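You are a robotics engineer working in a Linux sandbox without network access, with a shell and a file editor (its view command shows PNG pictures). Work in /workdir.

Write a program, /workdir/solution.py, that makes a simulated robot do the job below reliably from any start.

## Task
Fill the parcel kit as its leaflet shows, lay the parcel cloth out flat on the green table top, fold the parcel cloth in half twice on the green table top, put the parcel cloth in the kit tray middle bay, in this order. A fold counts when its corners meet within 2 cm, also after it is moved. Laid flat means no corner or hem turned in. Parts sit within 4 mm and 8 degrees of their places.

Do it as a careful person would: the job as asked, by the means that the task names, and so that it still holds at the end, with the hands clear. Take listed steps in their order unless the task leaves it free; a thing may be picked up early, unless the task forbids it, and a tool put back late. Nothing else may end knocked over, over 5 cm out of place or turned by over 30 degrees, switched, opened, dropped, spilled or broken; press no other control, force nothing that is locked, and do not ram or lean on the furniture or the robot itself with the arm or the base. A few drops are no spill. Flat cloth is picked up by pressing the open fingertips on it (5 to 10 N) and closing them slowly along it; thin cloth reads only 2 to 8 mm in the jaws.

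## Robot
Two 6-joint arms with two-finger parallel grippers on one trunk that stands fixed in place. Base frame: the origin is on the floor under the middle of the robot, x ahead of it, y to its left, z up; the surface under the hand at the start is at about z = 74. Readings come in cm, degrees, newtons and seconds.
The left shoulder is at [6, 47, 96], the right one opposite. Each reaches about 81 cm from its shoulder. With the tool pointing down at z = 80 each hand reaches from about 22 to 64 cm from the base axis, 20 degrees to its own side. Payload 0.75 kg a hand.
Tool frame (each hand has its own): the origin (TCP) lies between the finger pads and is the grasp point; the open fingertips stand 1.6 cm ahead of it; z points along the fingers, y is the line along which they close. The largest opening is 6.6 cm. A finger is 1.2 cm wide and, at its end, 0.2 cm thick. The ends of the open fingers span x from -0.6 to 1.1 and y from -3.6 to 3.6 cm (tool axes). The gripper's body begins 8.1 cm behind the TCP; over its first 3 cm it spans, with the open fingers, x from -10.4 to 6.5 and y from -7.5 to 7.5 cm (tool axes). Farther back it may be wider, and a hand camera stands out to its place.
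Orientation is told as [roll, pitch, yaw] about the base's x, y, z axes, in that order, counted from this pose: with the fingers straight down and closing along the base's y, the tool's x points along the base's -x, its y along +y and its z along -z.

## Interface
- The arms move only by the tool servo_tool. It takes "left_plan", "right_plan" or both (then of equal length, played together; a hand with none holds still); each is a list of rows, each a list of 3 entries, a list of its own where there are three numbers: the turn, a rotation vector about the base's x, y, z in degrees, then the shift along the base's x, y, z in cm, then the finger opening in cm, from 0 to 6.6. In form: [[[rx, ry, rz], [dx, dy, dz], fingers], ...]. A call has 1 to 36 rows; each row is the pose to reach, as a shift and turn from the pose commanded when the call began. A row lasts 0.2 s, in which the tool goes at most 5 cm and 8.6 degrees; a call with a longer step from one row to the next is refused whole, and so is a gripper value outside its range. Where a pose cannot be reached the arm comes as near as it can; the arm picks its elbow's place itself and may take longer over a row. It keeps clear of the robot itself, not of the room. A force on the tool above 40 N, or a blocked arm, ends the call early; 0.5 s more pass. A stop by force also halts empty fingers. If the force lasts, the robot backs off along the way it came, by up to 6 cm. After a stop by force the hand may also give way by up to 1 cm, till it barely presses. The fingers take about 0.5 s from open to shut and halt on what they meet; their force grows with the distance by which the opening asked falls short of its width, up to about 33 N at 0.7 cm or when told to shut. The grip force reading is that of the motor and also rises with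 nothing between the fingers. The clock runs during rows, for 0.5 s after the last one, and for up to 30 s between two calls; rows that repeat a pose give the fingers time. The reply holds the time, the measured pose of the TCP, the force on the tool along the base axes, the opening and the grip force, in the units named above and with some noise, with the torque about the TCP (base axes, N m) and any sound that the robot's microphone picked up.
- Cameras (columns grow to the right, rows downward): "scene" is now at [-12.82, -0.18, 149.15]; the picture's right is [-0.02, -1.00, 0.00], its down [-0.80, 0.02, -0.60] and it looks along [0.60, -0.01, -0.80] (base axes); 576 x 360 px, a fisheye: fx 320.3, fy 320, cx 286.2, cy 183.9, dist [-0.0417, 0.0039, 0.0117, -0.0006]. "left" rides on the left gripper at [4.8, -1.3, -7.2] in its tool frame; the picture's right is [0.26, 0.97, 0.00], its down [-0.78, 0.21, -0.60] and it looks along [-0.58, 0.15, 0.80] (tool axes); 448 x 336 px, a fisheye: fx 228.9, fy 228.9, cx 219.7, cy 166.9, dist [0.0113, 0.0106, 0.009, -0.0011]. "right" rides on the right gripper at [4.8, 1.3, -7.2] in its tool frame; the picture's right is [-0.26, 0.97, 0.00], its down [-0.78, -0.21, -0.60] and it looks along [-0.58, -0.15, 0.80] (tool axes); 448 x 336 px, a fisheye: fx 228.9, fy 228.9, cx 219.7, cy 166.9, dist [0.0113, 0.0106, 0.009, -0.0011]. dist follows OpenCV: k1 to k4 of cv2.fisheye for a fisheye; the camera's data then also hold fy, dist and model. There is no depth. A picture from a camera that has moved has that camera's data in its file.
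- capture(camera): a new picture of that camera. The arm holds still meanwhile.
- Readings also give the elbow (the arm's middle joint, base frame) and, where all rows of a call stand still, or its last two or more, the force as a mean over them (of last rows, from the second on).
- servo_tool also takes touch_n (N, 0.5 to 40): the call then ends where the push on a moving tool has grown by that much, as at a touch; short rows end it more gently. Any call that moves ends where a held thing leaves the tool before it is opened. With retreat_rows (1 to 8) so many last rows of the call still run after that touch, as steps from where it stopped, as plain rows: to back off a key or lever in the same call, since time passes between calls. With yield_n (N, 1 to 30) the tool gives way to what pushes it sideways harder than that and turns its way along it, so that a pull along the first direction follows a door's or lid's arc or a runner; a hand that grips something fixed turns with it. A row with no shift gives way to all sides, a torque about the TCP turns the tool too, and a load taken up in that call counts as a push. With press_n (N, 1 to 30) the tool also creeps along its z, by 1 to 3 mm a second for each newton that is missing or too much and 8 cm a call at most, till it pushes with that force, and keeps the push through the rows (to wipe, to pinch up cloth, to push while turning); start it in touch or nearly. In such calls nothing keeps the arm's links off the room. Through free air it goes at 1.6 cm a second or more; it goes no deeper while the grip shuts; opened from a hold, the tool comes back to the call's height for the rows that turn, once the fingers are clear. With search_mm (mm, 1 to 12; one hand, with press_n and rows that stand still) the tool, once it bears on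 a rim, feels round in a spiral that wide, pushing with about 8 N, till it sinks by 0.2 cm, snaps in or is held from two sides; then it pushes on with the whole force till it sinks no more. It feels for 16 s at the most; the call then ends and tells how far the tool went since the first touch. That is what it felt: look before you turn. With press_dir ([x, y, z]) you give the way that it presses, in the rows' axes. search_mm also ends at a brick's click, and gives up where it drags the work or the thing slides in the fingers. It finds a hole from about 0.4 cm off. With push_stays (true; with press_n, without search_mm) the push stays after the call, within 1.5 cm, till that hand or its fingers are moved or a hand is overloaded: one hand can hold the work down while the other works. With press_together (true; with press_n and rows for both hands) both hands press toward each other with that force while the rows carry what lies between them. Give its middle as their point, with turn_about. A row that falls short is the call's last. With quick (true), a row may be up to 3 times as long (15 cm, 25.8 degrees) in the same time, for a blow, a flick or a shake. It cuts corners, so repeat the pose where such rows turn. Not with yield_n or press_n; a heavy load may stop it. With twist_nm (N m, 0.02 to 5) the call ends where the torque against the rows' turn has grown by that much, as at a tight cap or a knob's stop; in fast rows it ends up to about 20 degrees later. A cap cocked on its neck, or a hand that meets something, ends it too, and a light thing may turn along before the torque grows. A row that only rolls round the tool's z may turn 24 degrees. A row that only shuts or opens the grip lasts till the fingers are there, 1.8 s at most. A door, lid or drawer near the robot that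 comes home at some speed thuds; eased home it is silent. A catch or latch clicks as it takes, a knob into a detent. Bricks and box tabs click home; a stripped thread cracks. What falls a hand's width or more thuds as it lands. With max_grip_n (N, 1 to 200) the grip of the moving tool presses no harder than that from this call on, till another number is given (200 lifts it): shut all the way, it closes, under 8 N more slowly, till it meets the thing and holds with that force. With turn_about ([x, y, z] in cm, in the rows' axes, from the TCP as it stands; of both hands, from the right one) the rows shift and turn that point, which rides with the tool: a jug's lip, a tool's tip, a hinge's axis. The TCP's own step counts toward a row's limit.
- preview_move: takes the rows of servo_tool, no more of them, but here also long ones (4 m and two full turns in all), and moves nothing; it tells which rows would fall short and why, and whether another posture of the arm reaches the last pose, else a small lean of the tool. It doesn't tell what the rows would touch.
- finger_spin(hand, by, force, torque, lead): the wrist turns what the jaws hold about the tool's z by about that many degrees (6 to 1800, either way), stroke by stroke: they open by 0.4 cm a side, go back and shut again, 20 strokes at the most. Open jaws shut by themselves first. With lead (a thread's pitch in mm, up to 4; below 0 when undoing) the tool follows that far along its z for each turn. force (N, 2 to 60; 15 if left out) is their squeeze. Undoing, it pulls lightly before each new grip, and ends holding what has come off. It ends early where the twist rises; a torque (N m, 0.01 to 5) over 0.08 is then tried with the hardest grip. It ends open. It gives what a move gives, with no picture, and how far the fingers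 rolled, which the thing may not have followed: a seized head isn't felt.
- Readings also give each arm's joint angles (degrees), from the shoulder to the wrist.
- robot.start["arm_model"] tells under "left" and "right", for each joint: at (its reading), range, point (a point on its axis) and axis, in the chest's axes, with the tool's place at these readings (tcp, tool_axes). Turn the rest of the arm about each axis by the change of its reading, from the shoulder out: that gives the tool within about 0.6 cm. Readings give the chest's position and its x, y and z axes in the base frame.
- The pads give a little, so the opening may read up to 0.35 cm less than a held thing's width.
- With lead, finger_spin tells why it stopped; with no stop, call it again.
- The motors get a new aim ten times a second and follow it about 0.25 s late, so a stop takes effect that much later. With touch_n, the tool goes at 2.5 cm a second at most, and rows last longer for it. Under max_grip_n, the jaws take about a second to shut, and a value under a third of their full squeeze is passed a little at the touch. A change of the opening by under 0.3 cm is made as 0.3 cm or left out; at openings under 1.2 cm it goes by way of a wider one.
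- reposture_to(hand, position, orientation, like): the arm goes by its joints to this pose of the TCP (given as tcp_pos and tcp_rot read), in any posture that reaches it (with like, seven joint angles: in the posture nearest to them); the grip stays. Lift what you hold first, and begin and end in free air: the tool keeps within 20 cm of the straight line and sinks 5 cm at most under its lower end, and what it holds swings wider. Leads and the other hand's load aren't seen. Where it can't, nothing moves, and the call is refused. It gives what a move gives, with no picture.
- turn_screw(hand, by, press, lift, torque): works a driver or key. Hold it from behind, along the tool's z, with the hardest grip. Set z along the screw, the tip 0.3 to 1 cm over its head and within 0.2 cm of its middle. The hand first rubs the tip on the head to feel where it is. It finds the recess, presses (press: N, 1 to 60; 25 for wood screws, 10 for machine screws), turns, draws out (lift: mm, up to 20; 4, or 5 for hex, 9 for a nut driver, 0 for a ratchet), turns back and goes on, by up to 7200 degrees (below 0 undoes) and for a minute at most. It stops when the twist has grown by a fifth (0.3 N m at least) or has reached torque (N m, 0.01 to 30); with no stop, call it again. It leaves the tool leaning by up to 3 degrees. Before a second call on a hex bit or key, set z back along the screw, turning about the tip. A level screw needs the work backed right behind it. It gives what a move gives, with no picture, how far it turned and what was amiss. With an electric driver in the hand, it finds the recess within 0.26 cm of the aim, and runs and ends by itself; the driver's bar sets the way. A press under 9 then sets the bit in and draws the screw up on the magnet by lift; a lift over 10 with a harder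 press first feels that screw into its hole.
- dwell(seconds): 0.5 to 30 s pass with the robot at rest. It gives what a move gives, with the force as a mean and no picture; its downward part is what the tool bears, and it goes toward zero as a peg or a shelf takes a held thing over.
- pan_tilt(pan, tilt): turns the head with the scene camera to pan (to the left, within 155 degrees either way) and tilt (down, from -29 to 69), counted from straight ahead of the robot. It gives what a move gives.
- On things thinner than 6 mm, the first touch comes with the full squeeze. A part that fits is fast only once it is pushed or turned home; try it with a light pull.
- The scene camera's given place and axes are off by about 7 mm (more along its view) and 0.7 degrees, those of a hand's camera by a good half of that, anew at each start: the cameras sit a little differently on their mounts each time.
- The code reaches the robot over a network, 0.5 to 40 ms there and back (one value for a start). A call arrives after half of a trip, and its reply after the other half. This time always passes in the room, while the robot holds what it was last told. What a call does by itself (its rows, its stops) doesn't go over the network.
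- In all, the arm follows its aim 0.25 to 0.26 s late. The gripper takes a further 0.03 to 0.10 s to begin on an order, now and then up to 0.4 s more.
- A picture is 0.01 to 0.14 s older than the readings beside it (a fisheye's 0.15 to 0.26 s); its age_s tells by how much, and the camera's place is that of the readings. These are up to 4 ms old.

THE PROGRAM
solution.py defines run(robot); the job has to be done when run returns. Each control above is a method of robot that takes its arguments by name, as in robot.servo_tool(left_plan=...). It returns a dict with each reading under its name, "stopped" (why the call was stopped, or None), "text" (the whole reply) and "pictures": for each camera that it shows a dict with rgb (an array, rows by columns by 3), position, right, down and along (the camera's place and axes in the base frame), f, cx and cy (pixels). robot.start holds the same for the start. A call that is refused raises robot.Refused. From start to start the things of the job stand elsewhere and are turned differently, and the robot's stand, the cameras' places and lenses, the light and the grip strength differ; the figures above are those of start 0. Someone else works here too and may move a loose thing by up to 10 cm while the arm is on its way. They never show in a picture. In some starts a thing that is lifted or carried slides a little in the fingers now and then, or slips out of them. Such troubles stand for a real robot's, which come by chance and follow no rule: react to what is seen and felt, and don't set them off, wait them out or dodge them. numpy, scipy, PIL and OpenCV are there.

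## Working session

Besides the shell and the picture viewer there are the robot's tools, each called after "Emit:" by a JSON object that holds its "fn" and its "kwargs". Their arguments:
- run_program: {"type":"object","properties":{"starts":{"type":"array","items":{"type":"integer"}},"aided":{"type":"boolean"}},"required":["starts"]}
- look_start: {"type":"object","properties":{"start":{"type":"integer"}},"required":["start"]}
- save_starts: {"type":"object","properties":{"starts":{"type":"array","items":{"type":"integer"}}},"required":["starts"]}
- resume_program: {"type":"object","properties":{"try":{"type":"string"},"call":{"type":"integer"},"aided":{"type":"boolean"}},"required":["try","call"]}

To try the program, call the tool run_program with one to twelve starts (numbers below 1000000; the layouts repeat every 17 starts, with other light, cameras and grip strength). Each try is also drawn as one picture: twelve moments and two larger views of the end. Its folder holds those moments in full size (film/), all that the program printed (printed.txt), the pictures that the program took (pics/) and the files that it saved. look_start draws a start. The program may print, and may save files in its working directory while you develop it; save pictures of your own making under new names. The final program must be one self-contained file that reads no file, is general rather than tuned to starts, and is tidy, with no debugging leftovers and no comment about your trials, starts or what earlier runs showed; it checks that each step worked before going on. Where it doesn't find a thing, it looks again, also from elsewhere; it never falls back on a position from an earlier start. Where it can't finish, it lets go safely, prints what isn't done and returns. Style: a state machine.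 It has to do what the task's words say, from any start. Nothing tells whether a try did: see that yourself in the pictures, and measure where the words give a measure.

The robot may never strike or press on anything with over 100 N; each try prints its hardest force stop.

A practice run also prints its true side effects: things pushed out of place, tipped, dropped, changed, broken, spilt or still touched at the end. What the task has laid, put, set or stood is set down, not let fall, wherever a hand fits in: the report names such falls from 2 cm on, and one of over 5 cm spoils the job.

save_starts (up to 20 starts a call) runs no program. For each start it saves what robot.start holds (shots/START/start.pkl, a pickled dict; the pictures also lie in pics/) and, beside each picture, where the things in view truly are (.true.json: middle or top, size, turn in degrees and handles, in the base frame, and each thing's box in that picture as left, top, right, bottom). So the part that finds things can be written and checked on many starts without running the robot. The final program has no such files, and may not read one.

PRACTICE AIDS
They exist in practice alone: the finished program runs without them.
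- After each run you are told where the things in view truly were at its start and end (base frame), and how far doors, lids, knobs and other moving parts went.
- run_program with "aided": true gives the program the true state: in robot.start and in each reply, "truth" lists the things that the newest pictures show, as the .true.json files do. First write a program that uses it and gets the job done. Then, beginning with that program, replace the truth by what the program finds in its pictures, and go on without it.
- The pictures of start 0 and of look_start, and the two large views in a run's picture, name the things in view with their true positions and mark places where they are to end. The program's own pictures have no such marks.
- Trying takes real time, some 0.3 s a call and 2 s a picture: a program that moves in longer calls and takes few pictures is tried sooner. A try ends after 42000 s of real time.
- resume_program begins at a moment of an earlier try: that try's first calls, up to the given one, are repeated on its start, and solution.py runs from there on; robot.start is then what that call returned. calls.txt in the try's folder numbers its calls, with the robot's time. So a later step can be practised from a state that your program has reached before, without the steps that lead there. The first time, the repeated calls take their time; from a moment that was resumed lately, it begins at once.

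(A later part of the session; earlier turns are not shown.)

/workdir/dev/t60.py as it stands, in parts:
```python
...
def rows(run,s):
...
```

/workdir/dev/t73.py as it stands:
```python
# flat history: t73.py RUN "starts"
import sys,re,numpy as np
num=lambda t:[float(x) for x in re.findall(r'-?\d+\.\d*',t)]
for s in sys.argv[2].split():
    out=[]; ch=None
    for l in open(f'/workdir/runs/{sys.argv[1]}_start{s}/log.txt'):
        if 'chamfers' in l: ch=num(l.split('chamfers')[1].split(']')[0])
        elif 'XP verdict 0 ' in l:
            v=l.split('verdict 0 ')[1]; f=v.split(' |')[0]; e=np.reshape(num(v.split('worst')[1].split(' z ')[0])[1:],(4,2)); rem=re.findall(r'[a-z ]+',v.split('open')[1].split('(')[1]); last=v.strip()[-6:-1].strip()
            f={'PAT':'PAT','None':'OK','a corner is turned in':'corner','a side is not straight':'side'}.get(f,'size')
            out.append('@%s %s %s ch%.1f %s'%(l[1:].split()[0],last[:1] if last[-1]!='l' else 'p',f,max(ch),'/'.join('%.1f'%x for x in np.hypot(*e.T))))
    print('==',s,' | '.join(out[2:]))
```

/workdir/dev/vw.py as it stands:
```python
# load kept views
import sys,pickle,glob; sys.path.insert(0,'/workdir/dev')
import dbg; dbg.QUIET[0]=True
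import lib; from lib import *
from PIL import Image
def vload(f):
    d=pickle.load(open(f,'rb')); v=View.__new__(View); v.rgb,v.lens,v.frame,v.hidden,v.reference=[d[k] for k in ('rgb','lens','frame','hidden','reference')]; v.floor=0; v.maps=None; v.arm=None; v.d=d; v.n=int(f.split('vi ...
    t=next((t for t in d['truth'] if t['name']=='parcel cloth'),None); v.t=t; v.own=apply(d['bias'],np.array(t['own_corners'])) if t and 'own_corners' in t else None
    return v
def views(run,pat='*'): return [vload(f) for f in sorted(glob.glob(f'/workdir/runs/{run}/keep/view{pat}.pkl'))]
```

```bash
cd /workdir/runs; for d in 029_* 031_* 032_*; do grep -a -B1 "XP verdict 2" $d/log.txt | grep -a shape | awk -v d=$d '{print d, $0}' | sed -E 's/\[[0-9]+ [0-9]+\] //; s/chamfers.*sure//' ; done | cut -c1-130 | awk 'NR%2==1'; grep -n "margins = " ../src_031/h_cloth.py; cd ../dev; python3 t73.py 032 "179 181 182 185 196 199"; python3 t73.py 031 "145 148 151 162" | cut -c1-900
```

```text
029_start123 shape [17.17 19.65 15.85 22.79] area 1.10 depths -0.52 0.85  1.00
029_start124 shape [16.68 20.91 15.32 21.74] area 1.12 depths -0.72 0.41  1.00
029_start125 shape [17.49 20.3  15.33 21.79] area 1.12 depths -0.55 0.46  1.00
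029_start126 shape [16.83 21.93 17.14 23.64] area 1.22 depths -0.24 2.05  1.00
029_start127 shape [16.1  21.21 15.7  21.7 ] area 1.12 depths -0.25 0.29  1.00
029_start129 shape [15.53 21.12 15.9  21.29] area 1.10 depths -0.04 0.23  1.00
029_start132 shape [16.3  19.45 15.7  21.88] area 1.06 depths -0.45 0.67  1.00
029_start133 shape [15.35 21.17 15.45 21.37] area 1.08 depths -0.26 0.29  1.00
031_start136 shape [16.18 21.08 15.98 21.88] area 1.14 depths -0.39 0.24  1.00
031_start137 shape [16.75 20.26 15.82 22.73] area 1.12 depths -0.57 0.70  1.00
031_start138 shape [17.02 20.4  15.33 22.75] area 1.12 depths -0.74 0.72  1.00
031_start139 shape [16.96 20.47 14.61 22.5 ] area 1.10 depths -1.22 0.39  1.00
031_start141 shape [16.84 19.15 15.38 23.58] area 1.11 depths -1.22 0.73  1.00
031_start146 shape [17.02 19.71 15.89 23.24] area 1.12 depths -0.61 1.00  1.00
031_start147 shape [16.38 20.11 15.87 23.19] area 1.13 depths -0.67 0.43  1.00
031_start165 shape [15.7  20.92 16.08 21.66] area 1.11 depths -0.12 0.30  1.00
032_start179 shape [16.05 19.76 15.81 22.01] area 1.10 depths -0.84 0.46  1.00
032_start182 shape [14.34 19.73 16.44 21.46] area 1.06 depths -1.93 0.42  1.00
032_start199 shape [15.71 21.52 15.72 21.67] area 1.11 depths -0.06 0.25  1.00
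123:        margins = ((1.3, 1.3 + 0.7 * leeway, 1.2 + 0.4 * leeway, self.BLUNT + 0.6 * late), (2.4, 3.5, 2.5), (2.8, 3.5, 2.5))
== 179 @373 p size ch7.6 3.0/13.8/0.1/3.0 | @393 p size ch8.4 1.9/9.8/0.9/1.0 | @406 p size ch7.5 0.7/11.1/0.4/1.0 | @425 p size ch7.9 1.3/9.8/0.9/0.5 | @448 p corner ch2.1 0.5/2.7/0.5/0.3 | @461 p corner ch1.3 0.6/1.6/0.6/0.2 | @474 p OK ch0.9 0.2/2.8/0.3/0.4
== 181 @363 p size ch8.6 1.0/13.5/0.9/1.7 | @382 p size ch4.6 1.3/8.8/0.9/0.4 | @395 p size ch1.7 0.5/3.8/2.2/3.3 | @408 p size ch1.9 0.9/4.0/0.9/0.5 | @428 l size ch2.1 1.4/4.1/1.1/0.5 | @448 l corner ch2.2 1.0/3.7/1.1/0.6 | @471 o size ch1.7 24.2/23.4/26.0/25.5 | @509 w size ch2.0 23.9/23.9/26.8/27.1 | @522 p size ch1.4 25.2/20.3/28.7/24.1 | @536 p size ch1.4 22.2/23.9/25.7/27.5 | @550 p size ch1.8 25.0/20.9/28.5/24.6 | @564 p size ch2.3 21.9/24.3/25.6/27.8
== 182 @373 p size ch6.1 8.5/6.9/0.9/2.1 | @387 p size ch7.4 1.6/12.0/0.1/1.4 | @401 p OK ch0.4 0.5/0.6/0.2/0.3 | @415 p OK ch0.5 0.1/0.1/0.4/0.1
== 185 @354 p size ch10.4 4.1/11.9/4.0/11.9 | @368 p size ch5.8 1.4/0.6/0.9/11.3 | @382 p size ch4.3 0.4/0.4/0.5/12.9 | @403 l size ch5.7 1.3/0.4/0.8/11.1 | @424 l size ch5.7 1.3/0.4/0.9/11.2 | @452 o side ch2.4 1.9/0.6/0.7/1.0 | @467 w OK ch1.1 0.5/0.3/1.7/0.2 | @481 w side ch2.3 0.4/0.5/1.8/0.4 | @493 w side ch0.8 0.6/0.3/0.4/0.1 | @507 p side ch1.2 0.4/0.6/0.4/0.5 | @521 p size ch0.9 0.4/0.3/0.2/0.4
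== 196 @366 p size ch9.0 0.5/15.0/0.5/0.8 | @380 p size ch3.1 1.4/6.1/1.3/0.5 | @394 p size ch2.3 0.4/5.4/0.5/0.6 | @415 l corner ch1.2 0.1/2.0/0.2/0.4 | @436 l corner ch1.2 0.1/1.6/0.2/0.3 | @459 o size ch1.9 24.5/24.8/26.2/27.0 | @491 w size ch1.9 2.9/2.2/1.2/5.8 | @515 w size ch2.7 3.1/2.6/0.6/1.7 | @525 w size ch2.7 3.1/2.6/0.6/1.7 | @535 w size ch2.7 3.1/2.6/0.6/1.7 | @545 w size ch2.8 3.1/2.6/0.6/1.7 | @558 p size ch1.8 2.2/1.3/1.1/0.3 | @572 p size ch1.3 0.5/3.6/0.7/0.9
== 199 @407 p size ch10.1 0.5/15.3/0.4/0.9 | @421 p size ch2.2 0.4/3.6/2.9/0.8 | @435 p OK ch0.5 0.0/0.5/0.6/0.5
== 145 @352 p size ch8.7 1.4/15.7/0.7/2.1 | @366 p size ch2.7 0.1/2.5/4.9/2.4 | @380 p size ch2.3 0.6/4.8/0.7/1.0 | @393 p size ch2.7 0.5/2.6/4.3/2.2 | @404 l size ch2.5 1.6/4.4/1.1/0.6 | @434 o corner ch3.3 0.2/3.6/0.9/4.0 | @476 w corner ch1.1 0.4/0.6/0.5/0.5 | @495 w corner ch1.5 0.4/0.8/0.4/0.2 | @508 p corner ch1.1 0.6/0.3/2.1/0.3 | @521 p corner ch0.9 0.4/1.4/0.4/0.2 | @534 w corner ch1.2 0.4/1.5/0.5/0.4 | @563 o corner ch5.9 1.6/2.0/0.6/12.4 | @600 w corner ch2.3 0.5/2.6/0.1/0.4 | @637 w size ch2.1 0.2/2.5/0.2/0.3 | @656 p corner ch1.2 2.9/1.4/1.2/0.1 | @669 p OK ch0.8 0.2/3.3/0.4/0.5
== 148 @350 p size ch10.5 6.2/10.9/2.6/4.4 | @364 p size ch3.0 4.8/2.8/3.7/3.1 | @378 p size ch1.7 0.4/3.9/0.6/0.7 | @392 p corner ch1.6 0.9/2.3/0.7/0.4 | @404 l corner ch1.8 0.9/2.4/0.7/0.4 | @430 o size ch1.9 25.1/24.4/26.5/26.3 | @462 w size ch1.6 24.8/24.4/26.6/26.4 | @476 p size ch1.5 22.3/26.7/24.2/28.7 | @490 p size ch1.3 26.3/23.0/28.2/25.0 | @504 p size ch1.4 23.4/27.7/24.0/28.4 | @518 p size ch1.4 26.4/24.5/27.5/25.7 | @543 p size ch2.9 8.4/1.6/0.5/1.1 | @557 p size ch1.8 6.4/3.2/0.7/2.7 | @571 p size ch1.5 2.0/1.0/0.8/0.2 | @584 w size ch0.7 2.1/0.8/0.8/0.1 | @598 p OK ch0.8 0.3/2.1/0.4/0.1
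== 151 @421 p size ch5.6 5.3/5.0/0.9/17.8 | @435 p size ch6.0 3.4/1.1/2.7/12.6 | @449 p size ch5.2 0.2/0.2/0.3/12.9 | @463 p size ch5.5 1.3/0.4/1.0/10.2 | @474 l size ch5.2 1.3/0.3/1.1/9.7 | @501 o corner ch4.8 1.4/1.1/0.5/9.6 | @527 w corner ch5.2 0.7/4.6/5.8/5.1 | @559 w corner ch5.2 0.7/4.4/5.6/5.0 | @579 p side ch5.6 1.3/0.8/0.7/12.3 | @593 p size ch4.1 0.4/5.8/6.4/6.2 | @623 w corner ch4.5 1.0/1.1/0.3/9.1 | @647 o side ch1.7 0.1/2.3/0.5/0.4 | @684 w OK ch0.6 0.3/0.3/0.3/0.2
== 162 @339 p size ch9.1 1.8/15.2/0.9/2.5 | @353 p size ch3.5 1.7/6.1/1.4/0.4 | @366 p size ch2.2 0.3/3.0/0.7/2.3 | @380 p size ch2.2 0.3/3.0/0.7/2.3 | @410 p corner ch1.6 0.4/3.0/0.1/0.4 | @425 p corner ch1.6 0.4/3.0/0.1/0.4 | @438 p size ch1.5 0.6/3.9/0.9/1.1 | @452 p size ch1.5 0.6/3.9/0.9/1.1 | @466 p corner ch1.4 0.5/2.9/0.9/2.2 | @477 l corner ch1.2 0.5/2.8/0.9/2.1 | @503 o size ch2.8 23.6/24.2/24.6/26.1 | @538 w size ch1.5 3.6/9.5/3.9/0.7 | @552 p size ch1.6 7.5/3.8/4.2/0.2 | @566 p size ch2.0 24.4/24.2/27.1/26.9 | @580 p size ch1.6 9.7/0.6/2.3/2.6 | @594 p size ch1.1 9.7/0.6/2.3/2.6 | @608 p size ch1.2 5.5/4.7/6.5/1.2
```

```bash
cd /workdir/runs; grep -ah "XP verdict 0" 029_*/log.txt 031_*/log.txt 032_*/log.txt | sed -E 's/.*worst ([0-9.]+) .*open (True|False).*/\1 \2/' | awk '{b=($1<1.5)?"0-1.5":($1<3)?"1.5-3":($1<5)?"3-5":($1<8)?"5-8":($1<13)?"8-13":($1<20)?"13-20":"20+"; c[b" "$2]++} END{for(k in c) print k,c[k]}' | sort -n; grep -a -E "toppl|curl " 032_start196/log.txt | cut -c1-230 | head -24; cat ../dev/t70.py | head -30
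```

```text
20+ 1006] 1
20+ 1007] 1
20+ 1011] 1
20+ 1015] 1
20+ 1016] 1
20+ 1019] 2
20+ 1027] 1
20+ 1031] 1
20+ 1036] 2
20+ 1038] 1
20+ 1040] 1
20+ 1042] 1
20+ 1046] 1
20+ 1056] 1
20+ 1059] 2
20+ 1062] 1
20+ 1066] 1
20+ 1073] 2
20+ 1079] 1
20+ 1087] 1
20+ 1094] 1
20+ 1098] 1
20+ 1102] 1
20+ 1104] 1
20+ 1113] 1
20+ 1121] 1
20+ 1123] 1
20+ 1129] 1
20+ 1131] 1
20+ 1132] 1
20+ 1134] 1
20+ 1155] 1
20+ 1156] 1
20+ 1161] 1
20+ 1162] 1
20+ 1168] 1
20+ 1182] 1
20+ 1188] 1
20+ 1190] 1
20+ 1192] 1
20+ 1194] 1
20+ 1196] 1
20+ 1219] 1
20+ 1248] 1
20+ 1258] 1
20+ 1265] 1
20+ 1276] 1
20+ 1297] 1
20+ 1314] 1
20+ 1323] 1
20+ 1383] 1
20+ 563] 1
20+ 565] 1
20+ 577] 1
20+ 584] 1
20+ 598] 1
20+ 600] 1
20+ 606] 1
20+ 607] 1
20+ 614] 1
20+ 619] 1
20+ 620] 1
20+ 622] 1
20+ 625] 1
20+ 632] 1
20+ 634] 1
20+ 637] 2
20+ 639] 1
20+ 640] 1
20+ 641] 1
20+ 643] 2
20+ 647] 1
20+ 648] 3
20+ 649] 1
20+ 650] 1
20+ 651] 2
20+ 652] 1
20+ 654] 1
20+ 659] 1
20+ 661] 1
20+ 662] 1
20+ 666] 1
20+ 669] 1
20+ 670] 1
20+ 672] 1
20+ 673] 3
20+ 674] 2
20+ 675] 1
20+ 676] 2
20+ 679] 1
20+ 680] 1
20+ 682] 1
20+ 683] 3
20+ 684] 1
20+ 689] 1
20+ 693] 1
20+ 694] 2
20+ 695] 1
20+ 697] 1
20+ 698] 1
20+ 700] 1
20+ 701] 1
20+ 702] 3
20+ 703] 1
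20+ 704] 2
20+ 706] 1
20+ 707] 1
20+ 708] 1
20+ 710] 2
20+ 712] 1
20+ 713] 1
20+ 714] 1
20+ 715] 2
20+ 721] 1
20+ 722] 1
20+ 723] 2
20+ 728] 2
20+ 729] 2
20+ 730] 2
20+ 731] 1
20+ 732] 3
20+ 733] 1
20+ 734] 1
20+ 735] 1
20+ 739] 1
20+ 741] 1
20+ 742] 1
20+ 743] 1
20+ 747] 1
20+ 749] 1
20+ 750] 2
20+ 752] 2
20+ 754] 1
20+ 756] 4
20+ 757] 2
20+ 758] 1
20+ 759] 2
20+ 762] 2
20+ 764] 1
20+ 765] 1
20+ 770] 3
20+ 778] 4
20+ 779] 1
20+ 782] 1
20+ 783] 1
20+ 784] 3
20+ 787] 1
20+ 788] 1
20+ 789] 1
20+ 790] 2
20+ 791] 1
20+ 793] 1
20+ 794] 1
20+ 795] 2
20+ 798] 2
20+ 803] 1
20+ 808] 1
20+ 810] 2
20+ 815] 2
20+ 816] 3
20+ 817] 1
20+ 818] 1
20+ 819] 1
20+ 824] 1
20+ 825] 1
20+ 829] 1
20+ 832] 2
20+ 834] 1
20+ 839] 1
20+ 841] 2
20+ 843] 1
20+ 846] 2
20+ 847] 1
20+ 850] 2
20+ 855] 1
20+ 857] 2
20+ 860] 1
20+ 866] 1
20+ 869] 1
20+ 872] 1
20+ 873] 1
20+ 874] 3
20+ 877] 1
20+ 879] 1
20+ 884] 1
20+ 887] 1
20+ 890] 1
20+ 891] 1
20+ 899] 1
20+ 900] 1
20+ 901] 1
20+ 902] 1
20+ 905] 1
20+ 906] 2
20+ 912] 1
20+ 916] 1
20+ 918] 1
20+ 920] 2
20+ 925] 1
20+ 927] 2
20+ 931] 1
20+ 933] 1
20+ 934] 1
20+ 936] 1
20+ 938] 1
20+ 948] 1
20+ 953] 1
20+ 957] 2
20+ 958] 2
20+ 963] 1
20+ 964] 1
20+ 966] 1
20+ 975] 1
20+ 980] 1
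20+ 986] 1
20+ 987] 1
20+ 988] 3
20+ 991] 1
[397 787] curl left [52.7  28.35] 2.30 [0.   5.11]
[397 787] XP before topple spread 51.2 (3d 51.2) rel ((-14.00 21.90 0.50) (12.70 17.00 0.10) (15.30 -20.20 0.10) (-14.00 -18.70 0.10)) mean [37.91  8.65] tool ((l 1 (-0.90 -2.50 5.00)) (r 3 (2.80 -0.40 4.90))) (0.00 0.00)
[401 794] toppling [-0.04 -1.03  0.51] [ 0.   -1.21  0.45]
[401 794] TRUE toppling ((23.90 30.52 74.50) (50.65 25.68 74.10) (53.21 -11.50 74.10) (23.89 -10.08 74.10)) open 0.93 top 75.90 d01 27.2 d32 29.3 d03 40.6 d12 37.3 max 51.2
[402 796] toppling [ 0.07 -2.53  1.09] [ 0.   -2.76  0.95]
[402 796] TRUE toppling ((23.90 30.52 74.50) (50.16 24.47 74.10) (53.21 -11.50 74.10) (23.89 -10.08 74.10)) open 0.92 top 76.30 d01 26.9 d32 29.3 d03 40.6 d12 36.1 max 51.2
[403 798] toppling [-0.1  -4.33  1.16] [ 0.   -4.41  1.1 ]
[403 798] TRUE toppling ((23.90 30.52 74.50) (49.97 23.67 74.10) (53.21 -11.50 74.10) (23.89 -10.08 74.10)) open 0.92 top 75.80 d01 27.0 d32 29.3 d03 40.6 d12 35.3 max 51.2
[404 800] toppling [-0.01 -5.4   0.75]
[404 800] TRUE toppled ((24.00 30.52 74.50) (49.77 23.27 74.10) (53.21 -11.50 74.10) (23.89 -10.08 74.10)) open 0.92 top 75.80 d01 26.8 d32 29.3 d03 40.6 d12 34.9 max 51.2
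[418 826] curl left [52.34 30.15] 1.21 [0.  3.6]
[418 826] XP before topple spread 50.4 (3d 50.4) rel ((-14.90 20.60 0.60) (12.90 20.00 0.10) (15.70 -19.50 0.10) (-13.80 -21.00 0.10)) mean [37.59  8.72] tool ((l 1 (-1.60 -1.30 4.90)) (r 3 (1.70 -0.60 5.10))) (0.00 0.00)
[422 833] toppling [-0.24 -0.58  0.33] [ 0.   -0.88  0.45]
[422 833] TRUE toppling ((22.71 29.31 74.60) (50.52 28.48 74.10) (53.30 -10.80 74.10) (23.82 -12.28 74.10)) open 0.99 top 75.30 d01 27.8 d32 29.5 d03 41.6 d12 39.4 max 50.4
[423 835] toppling [-0.23 -1.78  0.89] [ 0.   -2.    0.95]
[423 835] TRUE toppling ((22.71 29.31 74.60) (50.53 27.98 74.10) (53.30 -10.80 74.10) (23.82 -12.28 74.10)) open 0.99 top 75.90 d01 27.9 d32 29.5 d03 41.6 d12 38.9 max 50.4
[424 836] toppling [-0.19 -3.06  1.12] [ 0.  -3.2  1.1]
[424 836] TRUE toppling ((22.71 29.31 74.60) (50.63 27.48 74.10) (53.30 -10.80 74.10) (23.82 -12.28 74.10)) open 0.98 top 76.10 d01 28.0 d32 29.5 d03 41.6 d12 38.4 max 50.4
[425 838] toppling [-0.19 -3.77  0.63]
[425 838] TRUE toppled ((22.71 29.31 74.60) (50.44 27.08 74.10) (53.30 -10.80 74.10) (23.82 -12.28 74.10)) open 0.98 top 76.10 d01 27.8 d32 29.5 d03 41.6 d12 38.0 max 50.4
# close-ups of one true corner in the left camera's looks: t70.py RUN corner "start:n,n ..." 
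from vw import *
run,k=sys.argv[1],int(sys.argv[2]); tiles=[]
for item in sys.argv[3].split():
    s,ns=item.split(':'); V=views(f'{run}_start{s}')
    for n in map(int,ns.split(',')):
        vs=[v for v in V if n-7<=v.n<=n and v.own is not None]; c=vs[-1].own[k]
        v=min((v for v in vs if v.sees(c[None])[0]),key=lambda v:norm(v.eye-c))
        g=np.linspace(6,-6,200); P=np.stack(np.meshgrid(g+c[0],g+c[1],[74.15],indexing='ij'),-1)[:,:,0]; u=v.pixel(P).astype(np.float32)
        im=cv2.remap(v.rgb,u[...,0],u[...,1],cv2.INTER_CUBIC); im=np.uint8(np.clip((im-60.)*1.4,0,255)); cv2.circle(im,(100,100),2,(255,0,0),-1); cv2.putText(im,f'{s} {n} z{c[2]-74:.1f}',(2,14),0,.5,(255,255,0),1); tiles.append(im)
tiles+=[0*tiles[0]]*(-len(tiles)%6)
Image.fromarray(np.vstack([np.hstack(tiles[i:i+6]) for i in range(0,len(tiles),6)])).save('/workdir/pics/a.png')
```

```bash
cd /workdir/dev; cat > t90.py <<'E'
import sys,re,json,numpy as np
from t60 import rows
np.set_printoptions(suppress=True,linewidth=250,precision=1,floatmode='fixed',sign=' ')
for rs in sys.argv[1].split():
    run,s=rs.split(':'); d=f'/workdir/runs/{run}_start{s}/'; G={r[0]:r for r in rows(run,s)}
    T={json.loads(l)[0]:json.loads(l) for l in open(d+'trace.txt')}; a,b,e=G['s-before'][1],G['s-taken'][1],G['s-opened'][1]
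    m=max(k for k in T if k<=b and T[k][2][1][3]>4); ks=[k for k in sorted(T) if m<=k<=e]; o=[1,0,3,2]
    B=G['s-before'][2][o]; C=[np.array(T[k][1])[o] for k in ks]; w=[T[k][2][1][3] for k in ks]
    rel=lambda c:(c[:,0]-c[0,0])[1:]
    L=[l for l in open(d+'log.txt') if 'stow way' in l][-1]; z=re.findall(r'z (\S+) (\S+) (\S+)\)',L)[0]
    print(rs,'z',z[:2],'level',(C[0]-B)[:,0],'stroke',(C[1]-C[0])[:,0],'lift',(C[2]-C[1])[:,0],'tow',rel(C[3])-rel(C[2]),'open',rel(C[-1])-rel(C[3]),'w',w[1:4])
E
python3 t90.py "029:125 031:136 031:165 032:179 032:182 031:147 031:139 031:141 031:137 031:146 032:199 029:132 031:138 029:127 029:133 029:129"
```

```text
029:125 z ('0.080', '0.002') level [-0.1  0.0  0.0 -0.0] stroke [-0.3 -0.2 -0.2 -0.4] lift [-0.8 -0.9 -0.9 -1.0] tow [-0.0  0.1  0.1] open [-0.4 -0.7 -0.7] w [0.84, 0.36, 0.34]
031:136 z ('0.081', '-0.068') level [ 0.0  0.0  0.0 -0.1] stroke [-0.4 -0.4 -0.5 -0.6] lift [-0.3 -0.3 -0.3 -0.3] tow [-0.1 -0.1  0.0] open [ 0.0 -0.4 -0.6] w [0.52, 0.39, 0.39]
031:165 z ('0.080', '-0.001') level [ 0.0  0.0  0.0  0.0] stroke [-0.6 -0.6 -0.6 -0.6] lift [-0.2 -0.2 -0.3 -0.3] tow [-0.1  0.1  0.2] open [-0.9 -1.0 -1.2] w [0.67, 0.38, 0.38]
032:179 z ('0.080', '0.002') level [-0.0  0.0  0.1 -0.0] stroke [-0.1 -0.1 -0.1 -0.1] lift [ 0.0 -0.1 -0.1 -0.1] tow [-0.3  0.0  0.4] open [ 0.0  0.0  0.0] w [0.36, 0.36, 0.36]
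032:182 z ('0.080', '-0.000') level [-0.0 -0.1 -0.1 -0.1] stroke [-0.4 -0.4 -0.4 -0.4] lift [ 0.0  0.0  0.0  0.1] tow [-1.3 -1.0 -0.9] open [ 0.0  0.1  0.1] w [0.47, 0.4, 0.37]
031:147 z ('0.080', '-0.000') level [-0.0 -0.0  0.1  0.1] stroke [-0.4 -0.5 -0.5 -0.5] lift [-0.1  0.0  0.0  0.0] tow [-0.2 -0.2 -0.3] open [-0.2  0.0 -0.9] w [0.66, 0.35, 0.31]
031:139 z ('0.080', '-0.004') level [-0.1 -0.0  0.0  0.1] stroke [ 0.2  0.1  0.2 -0.2] lift [ 0.0  0.0  0.0  0.1] tow [-0.1  0.0  0.1] open [-0.5 -0.3 -0.9] w [0.3, 0.3, 0.3]
031:141 z ('0.078', '0.071') level [-0.0  0.0 -0.0 -0.1] stroke [ 0.3  0.2  0.3  0.3] lift [ 0.1  0.1  0.0  0.0] tow [-0.1 -0.0  0.2] open [-0.7 -0.6 -1.6] w [0.87, 0.34, 0.34]
031:137 z ('0.080', '0.000') level [-0.0 -0.0 -0.1 -0.0] stroke [-0.1 -0.1 -0.1 -0.4] lift [ 0.1  0.1  0.2  0.1] tow [-0.2 -0.2 -0.2] open [-0.5 -0.4 -1.2] w [0.78, 0.28, 0.28]
031:146 z ('0.080', '-0.001') level [-0.0  0.1 -0.0 -0.2] stroke [ 1.0  1.0  0.9  0.8] lift [ 0.2  0.2  0.1 -0.6] tow [-0.1  0.0  0.1] open [-0.6 -0.8 -1.9] w [0.9, 0.28, 0.28]
032:199 z ('0.080', '0.000') level [-0.1 -0.1 -0.2 -0.1] stroke [ 1.1  1.2  1.2  0.2] lift [ 0.0  0.0 -0.1 -0.3] tow [-0.3 -0.8 -1.5] open [ 0.0  0.0  0.0] w [0.62, 0.3, 0.3]
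029:132 z ('0.080', '0.069') level [ 0.1  0.0 -0.0  0.1] stroke [ 0.5  0.5  0.5  0.2] lift [ 0.0  0.0 -0.2 -0.4] tow [ 0.0 -0.4 -0.5] open [-0.7 -1.3 -1.3] w [0.75, 0.4, 0.37]
031:138 z ('0.080', '-0.001') level [ 0.0  0.0  0.0  0.1] stroke [ 0.7  0.7  0.7  0.7] lift [ 0.1  0.1  0.1  0.0] tow [-0.0  0.2 -0.2] open [ 0.1 -0.1 -0.6] w [0.88, 0.73, 0.32]
029:127 z ('0.080', '-0.000') level [ 0.0 -0.0 -0.0 -0.0] stroke [ 0.7  0.7  0.8  0.1] lift [ 0.1  0.1  0.0 -0.3] tow [-0.1 -0.2 -0.9] open [-0.0 -1.0 -1.1] w [0.97, 0.76, 0.76]
029:133 z ('0.080', '-0.069') level [ 0.0  0.0 -0.1 -0.1] stroke [ 0.6  0.6  0.6 -0.4] lift [ 0.3  0.3  0.4  0.4] tow [ 0.0 -0.1 -0.1] open [ 0.1 -0.7 -0.9] w [0.93, 0.8, 0.8]
029:129 z ('0.080', '0.001') level [-0.0  0.0  0.0 -0.0] stroke [-0.1  0.0 -0.1 -0.2] lift [ 0.0  0.0  0.0 -0.1] tow [-0.1 -0.2 -0.1] open [ 0.0 -0.2 -0.7] w [1.08, 0.99, 0.99]
```

```bash
cd /workdir/dev; cat t83.py | head -12; python3 t83.py 032 196 390 580 4 /workdir/pics/a.png; python3 t83.py 032 181 400 570 5 /workdir/pics/b.png
```

```text
# montage of top views: t83.py RUN start from to [cols]
import sys,glob,cv2,numpy as np
fs=[f for f in sorted(glob.glob(f'/workdir/runs/{sys.argv[1]}_start{sys.argv[2]}/dbg/*_top.jpg')) if int(sys.argv[3])<=int(f.split('/')[-1][:4])<=int(sys.argv[4])]
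cols=int(sys.argv[5]) if len(sys.argv)>5 else 4; ims=[]
for f in fs:
    im=cv2.imread(f)[30:360]; cv2.putText(im,f.split('/')[-1][:4],(5,15),0,.5,(255,255,255),1); ims.append(im)
while len(ims)%cols: ims.append(ims[0]*0)
cv2.imwrite(sys.argv[6] if len(sys.argv)>6 else '/workdir/dev/pics/a.png',np.vstack([np.hstack(ims[k:k+cols]) for k in range(0,len(ims),cols)]))
```

View /workdir/pics/a.png

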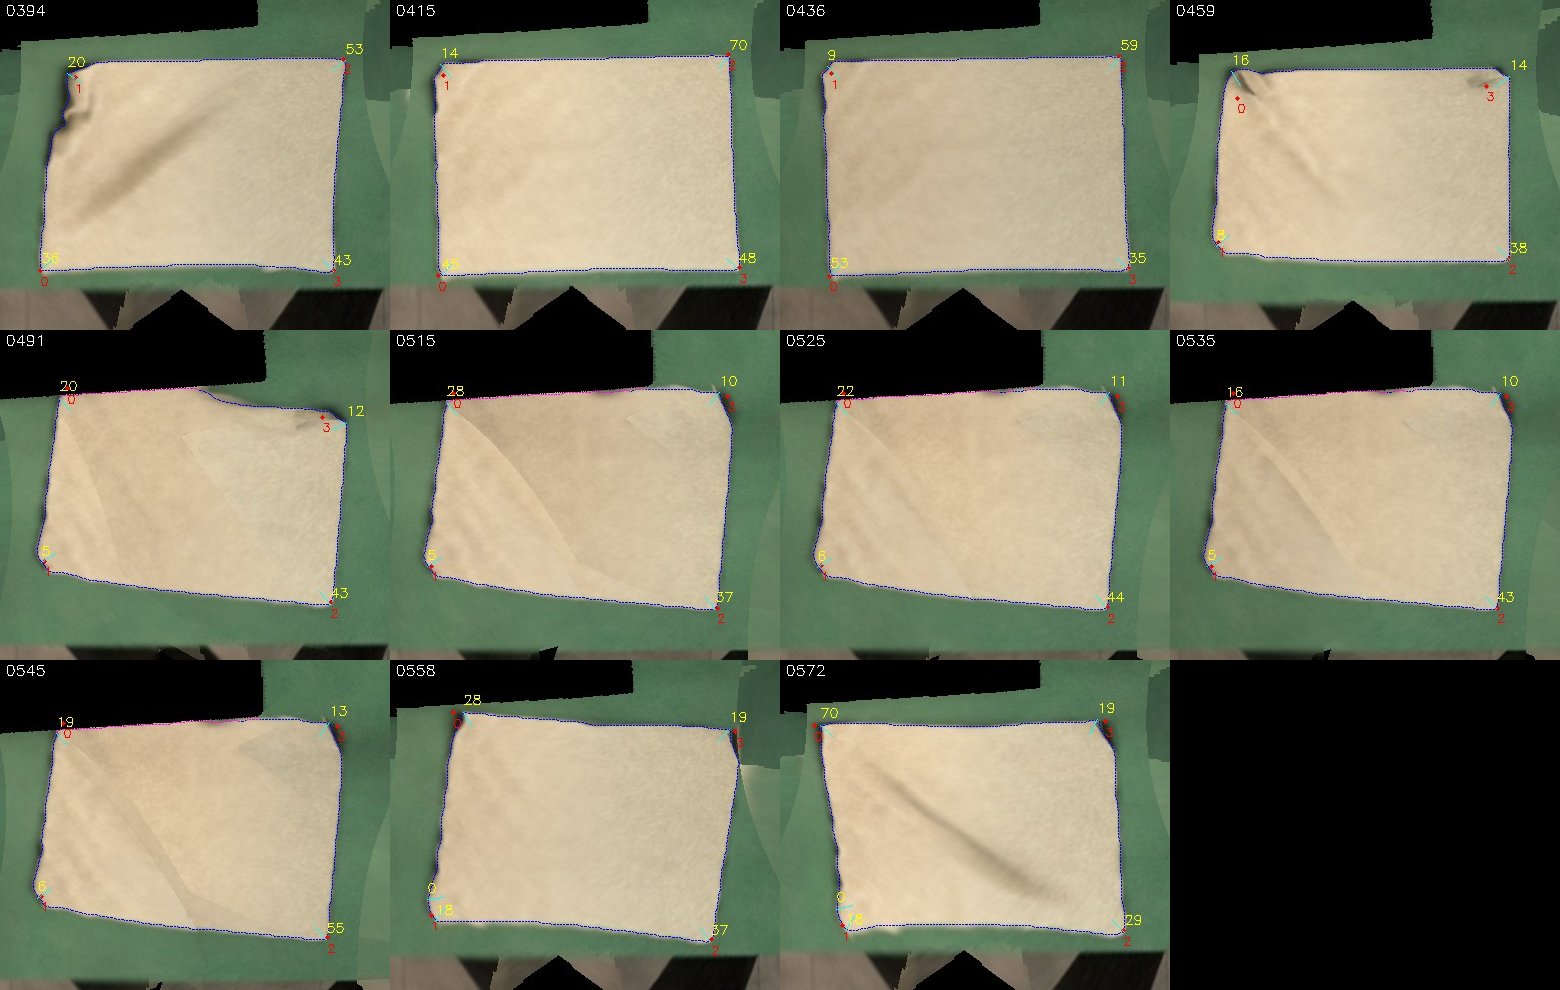

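View /workdir/pics/b.png

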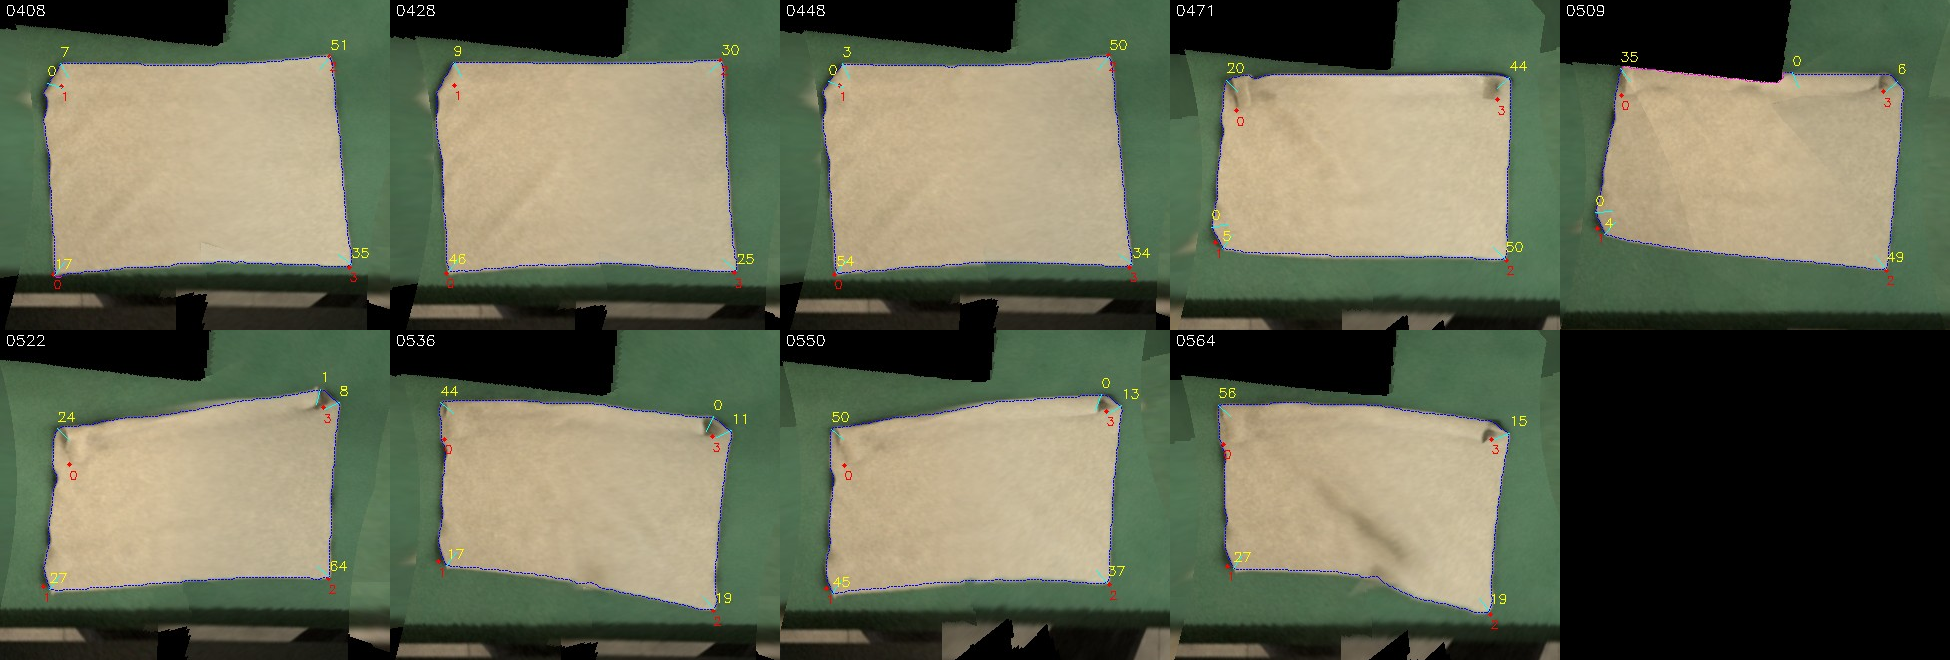

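```bash
cd /workdir/runs; for s in 196 181; do echo == $s; awk '/STATE wipe/{f=1} f' 032_start$s/log.txt | grep -aE "STATE (wipe|pull)|wipe way.*P\(|TRUE wiped|stroked|\] wipe " | sed -E 's/CHECKPOINT.*//; s/ top.*//' | cut -c1-170 | head -34; done
```

```text
== 196
[459 920] STATE wipe 
[459 920] wipe way right 0 [56.25 -7.14] 2.47 1.22 P(50.07 -6.65 76.04|x -89.6|z 0.017 0.342 -0.940)
[461 927] wipe [53.41 -7.14] P(50.07 -6.65 76.04|x -89.6|z 0.017 0.342 -0.940)
[465 938] stroked (([-0.3   0.18  0.03] [-4.8 -3.   6.4] 6.59))
[466 941] TRUE wiped ((48.82 28.26 74.70) (29.61 29.97 75.10) (27.40 -10.15 74.10) (55.97 -7.87 76.40)) open 0.88
[467 941] wipe way left 0 [55.84 26.17] 2.47 2.99 P(49.67 26.29 75.83|x 90.1|z 0.018 0.139 -0.990)
[468 947] wipe [53.   26.17] P(49.67 26.29 75.83|x 90.1|z 0.018 0.139 -0.990)
[472 957] stroked (([-0.38 -0.04 -0.07] [-9.6  2.9  5.2] 6.56))
[473 960] TRUE wiped ((54.11 29.71 75.40) (32.90 31.11 75.10) (27.18 -8.55 74.10) (54.28 -8.09 77.30)) open 0.88
[474 960] wipe way left 0 [56.04  9.52] 2.47 1.25 P(49.87 8.77 75.95|x 89.8|z 0.018 -0.208 -0.978)
[475 962] wipe [53.2   9.52] P(49.87 8.77 75.95|x 89.8|z 0.018 -0.208 -0.978)
[479 972] stroked (([-0.29 -0.05 -0.01] [-9.6  7.   5. ] 6.56))
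[480 975] TRUE wiped ((56.83 27.94 78.60) (32.90 31.11 75.10) (27.18 -8.55 74.10) (52.87 -7.40 77.30)) open 0.91
[491 987] STATE wipe 
[491 987] wipe way left 0 [58.97 25.73] 2.39 inf None
[491 987] wipe way right 0 [58.97 25.73] 2.39 inf None
[491 987] wipe way left 20 [58.97 25.73] 2.39 inf None
[491 987] wipe way right 20 [58.97 25.73] 2.39 inf None
[491 987] wipe way left -20 [58.97 25.73] 2.39 inf None
[491 987] wipe way right -20 [58.97 25.73] 2.39 inf None
[491 987] wipe way left 40 [58.97 25.73] 2.39 inf None
[491 987] wipe way right 40 [58.97 25.73] 2.39 inf None
[491 987] wipe way left -40 [58.97 25.73] 2.39 inf None
[491 987] wipe way right -40 [58.97 25.73] 2.39 inf None
[491 987] wipe way right 0 [56.21 -7.83] 2.39 1.12 P(50.20 -7.34 76.04|x -89.6|z 0.017 0.342 -0.940)
[492 992] wipe [53.53 -7.83] P(50.20 -7.34 76.04|x -89.6|z 0.017 0.342 -0.940)
[496 1002] stroked (([-0.09  0.25  0.04] [-10.7  -6.    8.8] 6.56))
[497 1005] TRUE wiped ((56.83 27.94 78.60) (32.90 31.11 75.10) (27.18 -8.55 74.10) (56.39 -9.87 75.60)) open 0.95
[498 1005] wipe way left 0 [57.59  8.95] 2.39 inf None
[498 1005] wipe way right 0 [57.59  8.95] 2.39 inf None
[498 1005] wipe way left 20 [57.59  8.95] 2.39 inf None
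[498 1005] wipe way right 20 [57.59  8.95] 2.39 inf None
[498 1005] wipe way left -20 [57.59  8.95] 2.39 inf None
[498 1005] wipe way right -20 [57.59  8.95] 2.39 inf None
== 181
[471 927] STATE wipe 
[471 927] wipe way right 0 [53.73 -7.09] 3.73 0.44 P(45.03 -6.35 75.95|x -89.8|z 0.018 0.208 -0.978)
[473 934] wipe [48.37 -7.09] P(45.03 -6.35 75.95|x -89.8|z 0.018 0.208 -0.978)
[477 943] stroked (([-0.19  0.1  -0.05] [-9.1 -7.3  5.8] 6.61))
[478 946] TRUE wiped ((44.57 27.96 74.50) (26.48 30.61 76.00) (24.56 -9.68 74.10) (50.46 -7.56 76.20)) open 0.84
[478 946] wipe [51.53 -7.09] P(48.20 -6.47 76.00|x -89.7|z 0.017 0.276 -0.961)
[482 956] stroked (([-0.25  0.15 -0.07] [-9.7 -7.3  6. ] 6.61))
[483 959] TRUE wiped ((43.47 27.86 74.20) (26.48 30.51 76.00) (24.76 -9.78 74.10) (53.36 -8.77 76.10)) open 0.85
[484 959] wipe way left 0 [53.58 26.24] 3.73 0.58 P(44.89 26.17 75.80|x 90.1|z 0.018 0.070 -0.997)
[485 965] wipe [48.22 26.24] P(44.89 26.17 75.80|x 90.1|z 0.018 0.070 -0.997)
[489 975] stroked (([-0.09 -0.   -0.01] [-8.8  2.9  3.9] 6.54))
[490 978] TRUE wiped ((48.48 28.95 75.20) (30.29 32.00 76.00) (24.46 -7.98 74.10) (51.46 -8.36 76.90)) open 0.84
[490 978] wipe [51.38 26.24] None
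[491 978] wipe way left 0 [53.66  9.57] 3.73 inf None
[491 978] wipe way right 0 [53.66  9.57] 3.73 inf None
[491 978] wipe way left 20 [53.66  9.57] 3.73 4.80 P(44.99 9.48 76.10|x 109.3|z 0.196 -0.493 -0.848)
[492 982] wipe [48.1 10.7] P(44.99 9.48 76.10|x 109.3|z 0.196 -0.493 -0.848)
[497 994] stroked (([-0.32 -0.35  0.02] [-8.3  4.1  7.8] 6.58))
[498 996] TRUE wiped ((48.68 28.74 74.70) (30.29 32.00 76.00) (24.46 -7.98 74.10) (49.16 -7.56 75.60)) open 0.84
[498 996] wipe [51.26 10.7 ] None
[509 1007] STATE pull 
[522 1031] STATE pull 
[536 1059] STATE pull 
[550 1087] STATE pull 
```

```bash
cd /workdir/dev; grep -a -A1 "\] shape" ../runs/032_start185/log.txt | grep -av "^--" | tail -12 | sed -E 's/open .*//' | cut -c1-190; python3 t83.py 032 185 380 530 4 /workdir/pics/a.png; for s in 145 148 151; do grep -a "\] shape" ../runs/031_start$s/log.txt | tail -6 | cut -c1-150; done
```

```text
[481 963] shape [30.02 41.38 29.03 40.56] area 0.96 depths -0.35 2.07 chamfers [2.31 1.04 0.03 0.44] sure 1.00
[481 963] did inspect min 64.20
[493 988] shape [30.04 41.06 28.76 41.  ] area 0.97 depths -0.35 1.57 chamfers [ 0.71  0.81 -0.07  0.53] sure 1.00
[493 988] XP verdict 0 a side is not straight | worst 0.6 ((0.40 0.40) (0.00 -0.30) (0.30 0.20) (-0.10 -0.10)) z (0.10 1.00 0.90 0.80) 
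[493 988] shape [30.04 41.06 28.76 41.  ] area 0.97 depths -0.35 1.57 chamfers [ 0.71  0.81 -0.07  0.53] sure 1.00
[493 988] frame (5.77 [157 362 508   1] [0.41 0.51 0.3  0.31]) 0.97
[507 1015] shape [30.26 41.1  29.2  40.49] area 0.97 depths -0.52 1.90 chamfers [1.18 0.48 0.13 0.17] sure 1.00
[507 1015] XP verdict 0 a side is not straight | worst 0.6 ((-0.10 -0.40) (0.40 0.40) (-0.20 -0.40) (0.30 0.40)) z (0.10 1.00 0.60 0.80) 
[521 1040] shape [30.91 41.44 29.11 40.68] area 0.99 depths -0.26 1.80 chamfers [0.82 0.9  0.17 0.26] sure 1.00
[521 1040] XP verdict 0 it measures 30.0 by 41.1 cm | worst 0.4 ((0.30 0.20) (-0.00 -0.30) (0.00 0.20) (-0.30 -0.20)) z (0.10 1.00 0.70 0.90) 
[521 1040] shape [30.91 41.44 29.11 40.68] area 0.99 depths -0.26 1.80 chamfers [0.82 0.9  0.17 0.26] sure 1.00
[521 1040] frame (15.54 [162 366 517   5] [0.34 0.68 0.09 0.27]) 0.99
[637 1265] shape [30.73 41.7  28.92 41.79] area 1.01 depths -0.47 0.50 chamfers [2.07 0.54 0.9  0.71] sure 0.84
[637 1265] shape [30.73 41.7  28.92 41.79] area 1.01 depths -0.47 0.50 chamfers [2.07 0.54 0.9  0.71] sure 0.84
[656 1297] shape [27.92 40.62 28.42 40.71] area 0.95 depths -0.89 0.53 chamfers [-0.   -0.4   1.24  0.82] sure 0.96
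[656 1297] shape [27.92 40.62 28.42 40.71] area 0.95 depths -0.89 0.53 chamfers [-0.   -0.4   1.24  0.82] sure 0.96
[669 1323] shape [29.25 41.22 28.32 40.86] area 0.98 depths -0.39 0.52 chamfers [0.14 0.09 0.68 0.84] sure 1.00
[687 1363] shape [15.05 41.73 15.12 42.41] area 1.04 depths -0.10 0.77 chamfers [0.72 0.47 0.29 1.7 ] sure 1.00
[571 1129] shape [29.25 40.23 28.47 38.58] area 0.92 depths -0.61 1.78 chamfers [-0.19  1.53  0.45  0.31] sure 1.00
[571 1129] shape [29.25 40.23 28.47 38.58] area 0.92 depths -0.61 1.78 chamfers [-0.19  1.53  0.45  0.31] sure 1.00
[584 1155] shape [29.54 40.29 28.34 38.91] area 0.93 depths -0.45 1.82 chamfers [-0.09  0.73  0.33  0.17] sure 1.00
[584 1155] shape [29.54 40.29 28.34 38.91] area 0.93 depths -0.45 1.82 chamfers [-0.09  0.73  0.33  0.17] sure 1.00
[598 1182] shape [29.37 41.74 28.81 39.9 ] area 0.98 depths -0.45 1.51 chamfers [-0.02  0.81  0.72  0.45] sure 1.00
[617 1224] shape [14.82 41.92 15.34 42.34] area 1.03 depths -0.01 0.48 chamfers [0.57 0.44 0.67 1.83] sure 1.00
[593 1196] shape [29.89 40.84 26.87 39.97] area 0.91 depths -0.83 0.96 chamfers [ 1.23  4.08  0.38 -0.81] sure 1.00
[623 1258] shape [29.88 42.02 28.46 40.11] area 0.96 depths -0.43 0.95 chamfers [0.13 4.52 0.29 0.37] sure 1.00
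[623 1258] shape [29.88 42.02 28.46 40.11] area 0.96 depths -0.43 0.95 chamfers [0.13 4.52 0.29 0.37] sure 1.00
[647 1314] shape [30.02 40.14 28.44 41.77] area 0.98 depths -0.19 1.83 chamfers [0.97 1.03 1.67 0.45] sure 1.00
[647 1314] shape [30.02 40.14 28.44 41.77] area 0.98 depths -0.19 1.83 chamfers [0.97 1.03 1.67 0.45] sure 1.00
[684 1383] shape [29.79 40.79 28.85 41.62] area 1.00 depths -0.25 0.47 chamfers [ 0.58  0.31 -0.06  0.55] sure 0.98
```

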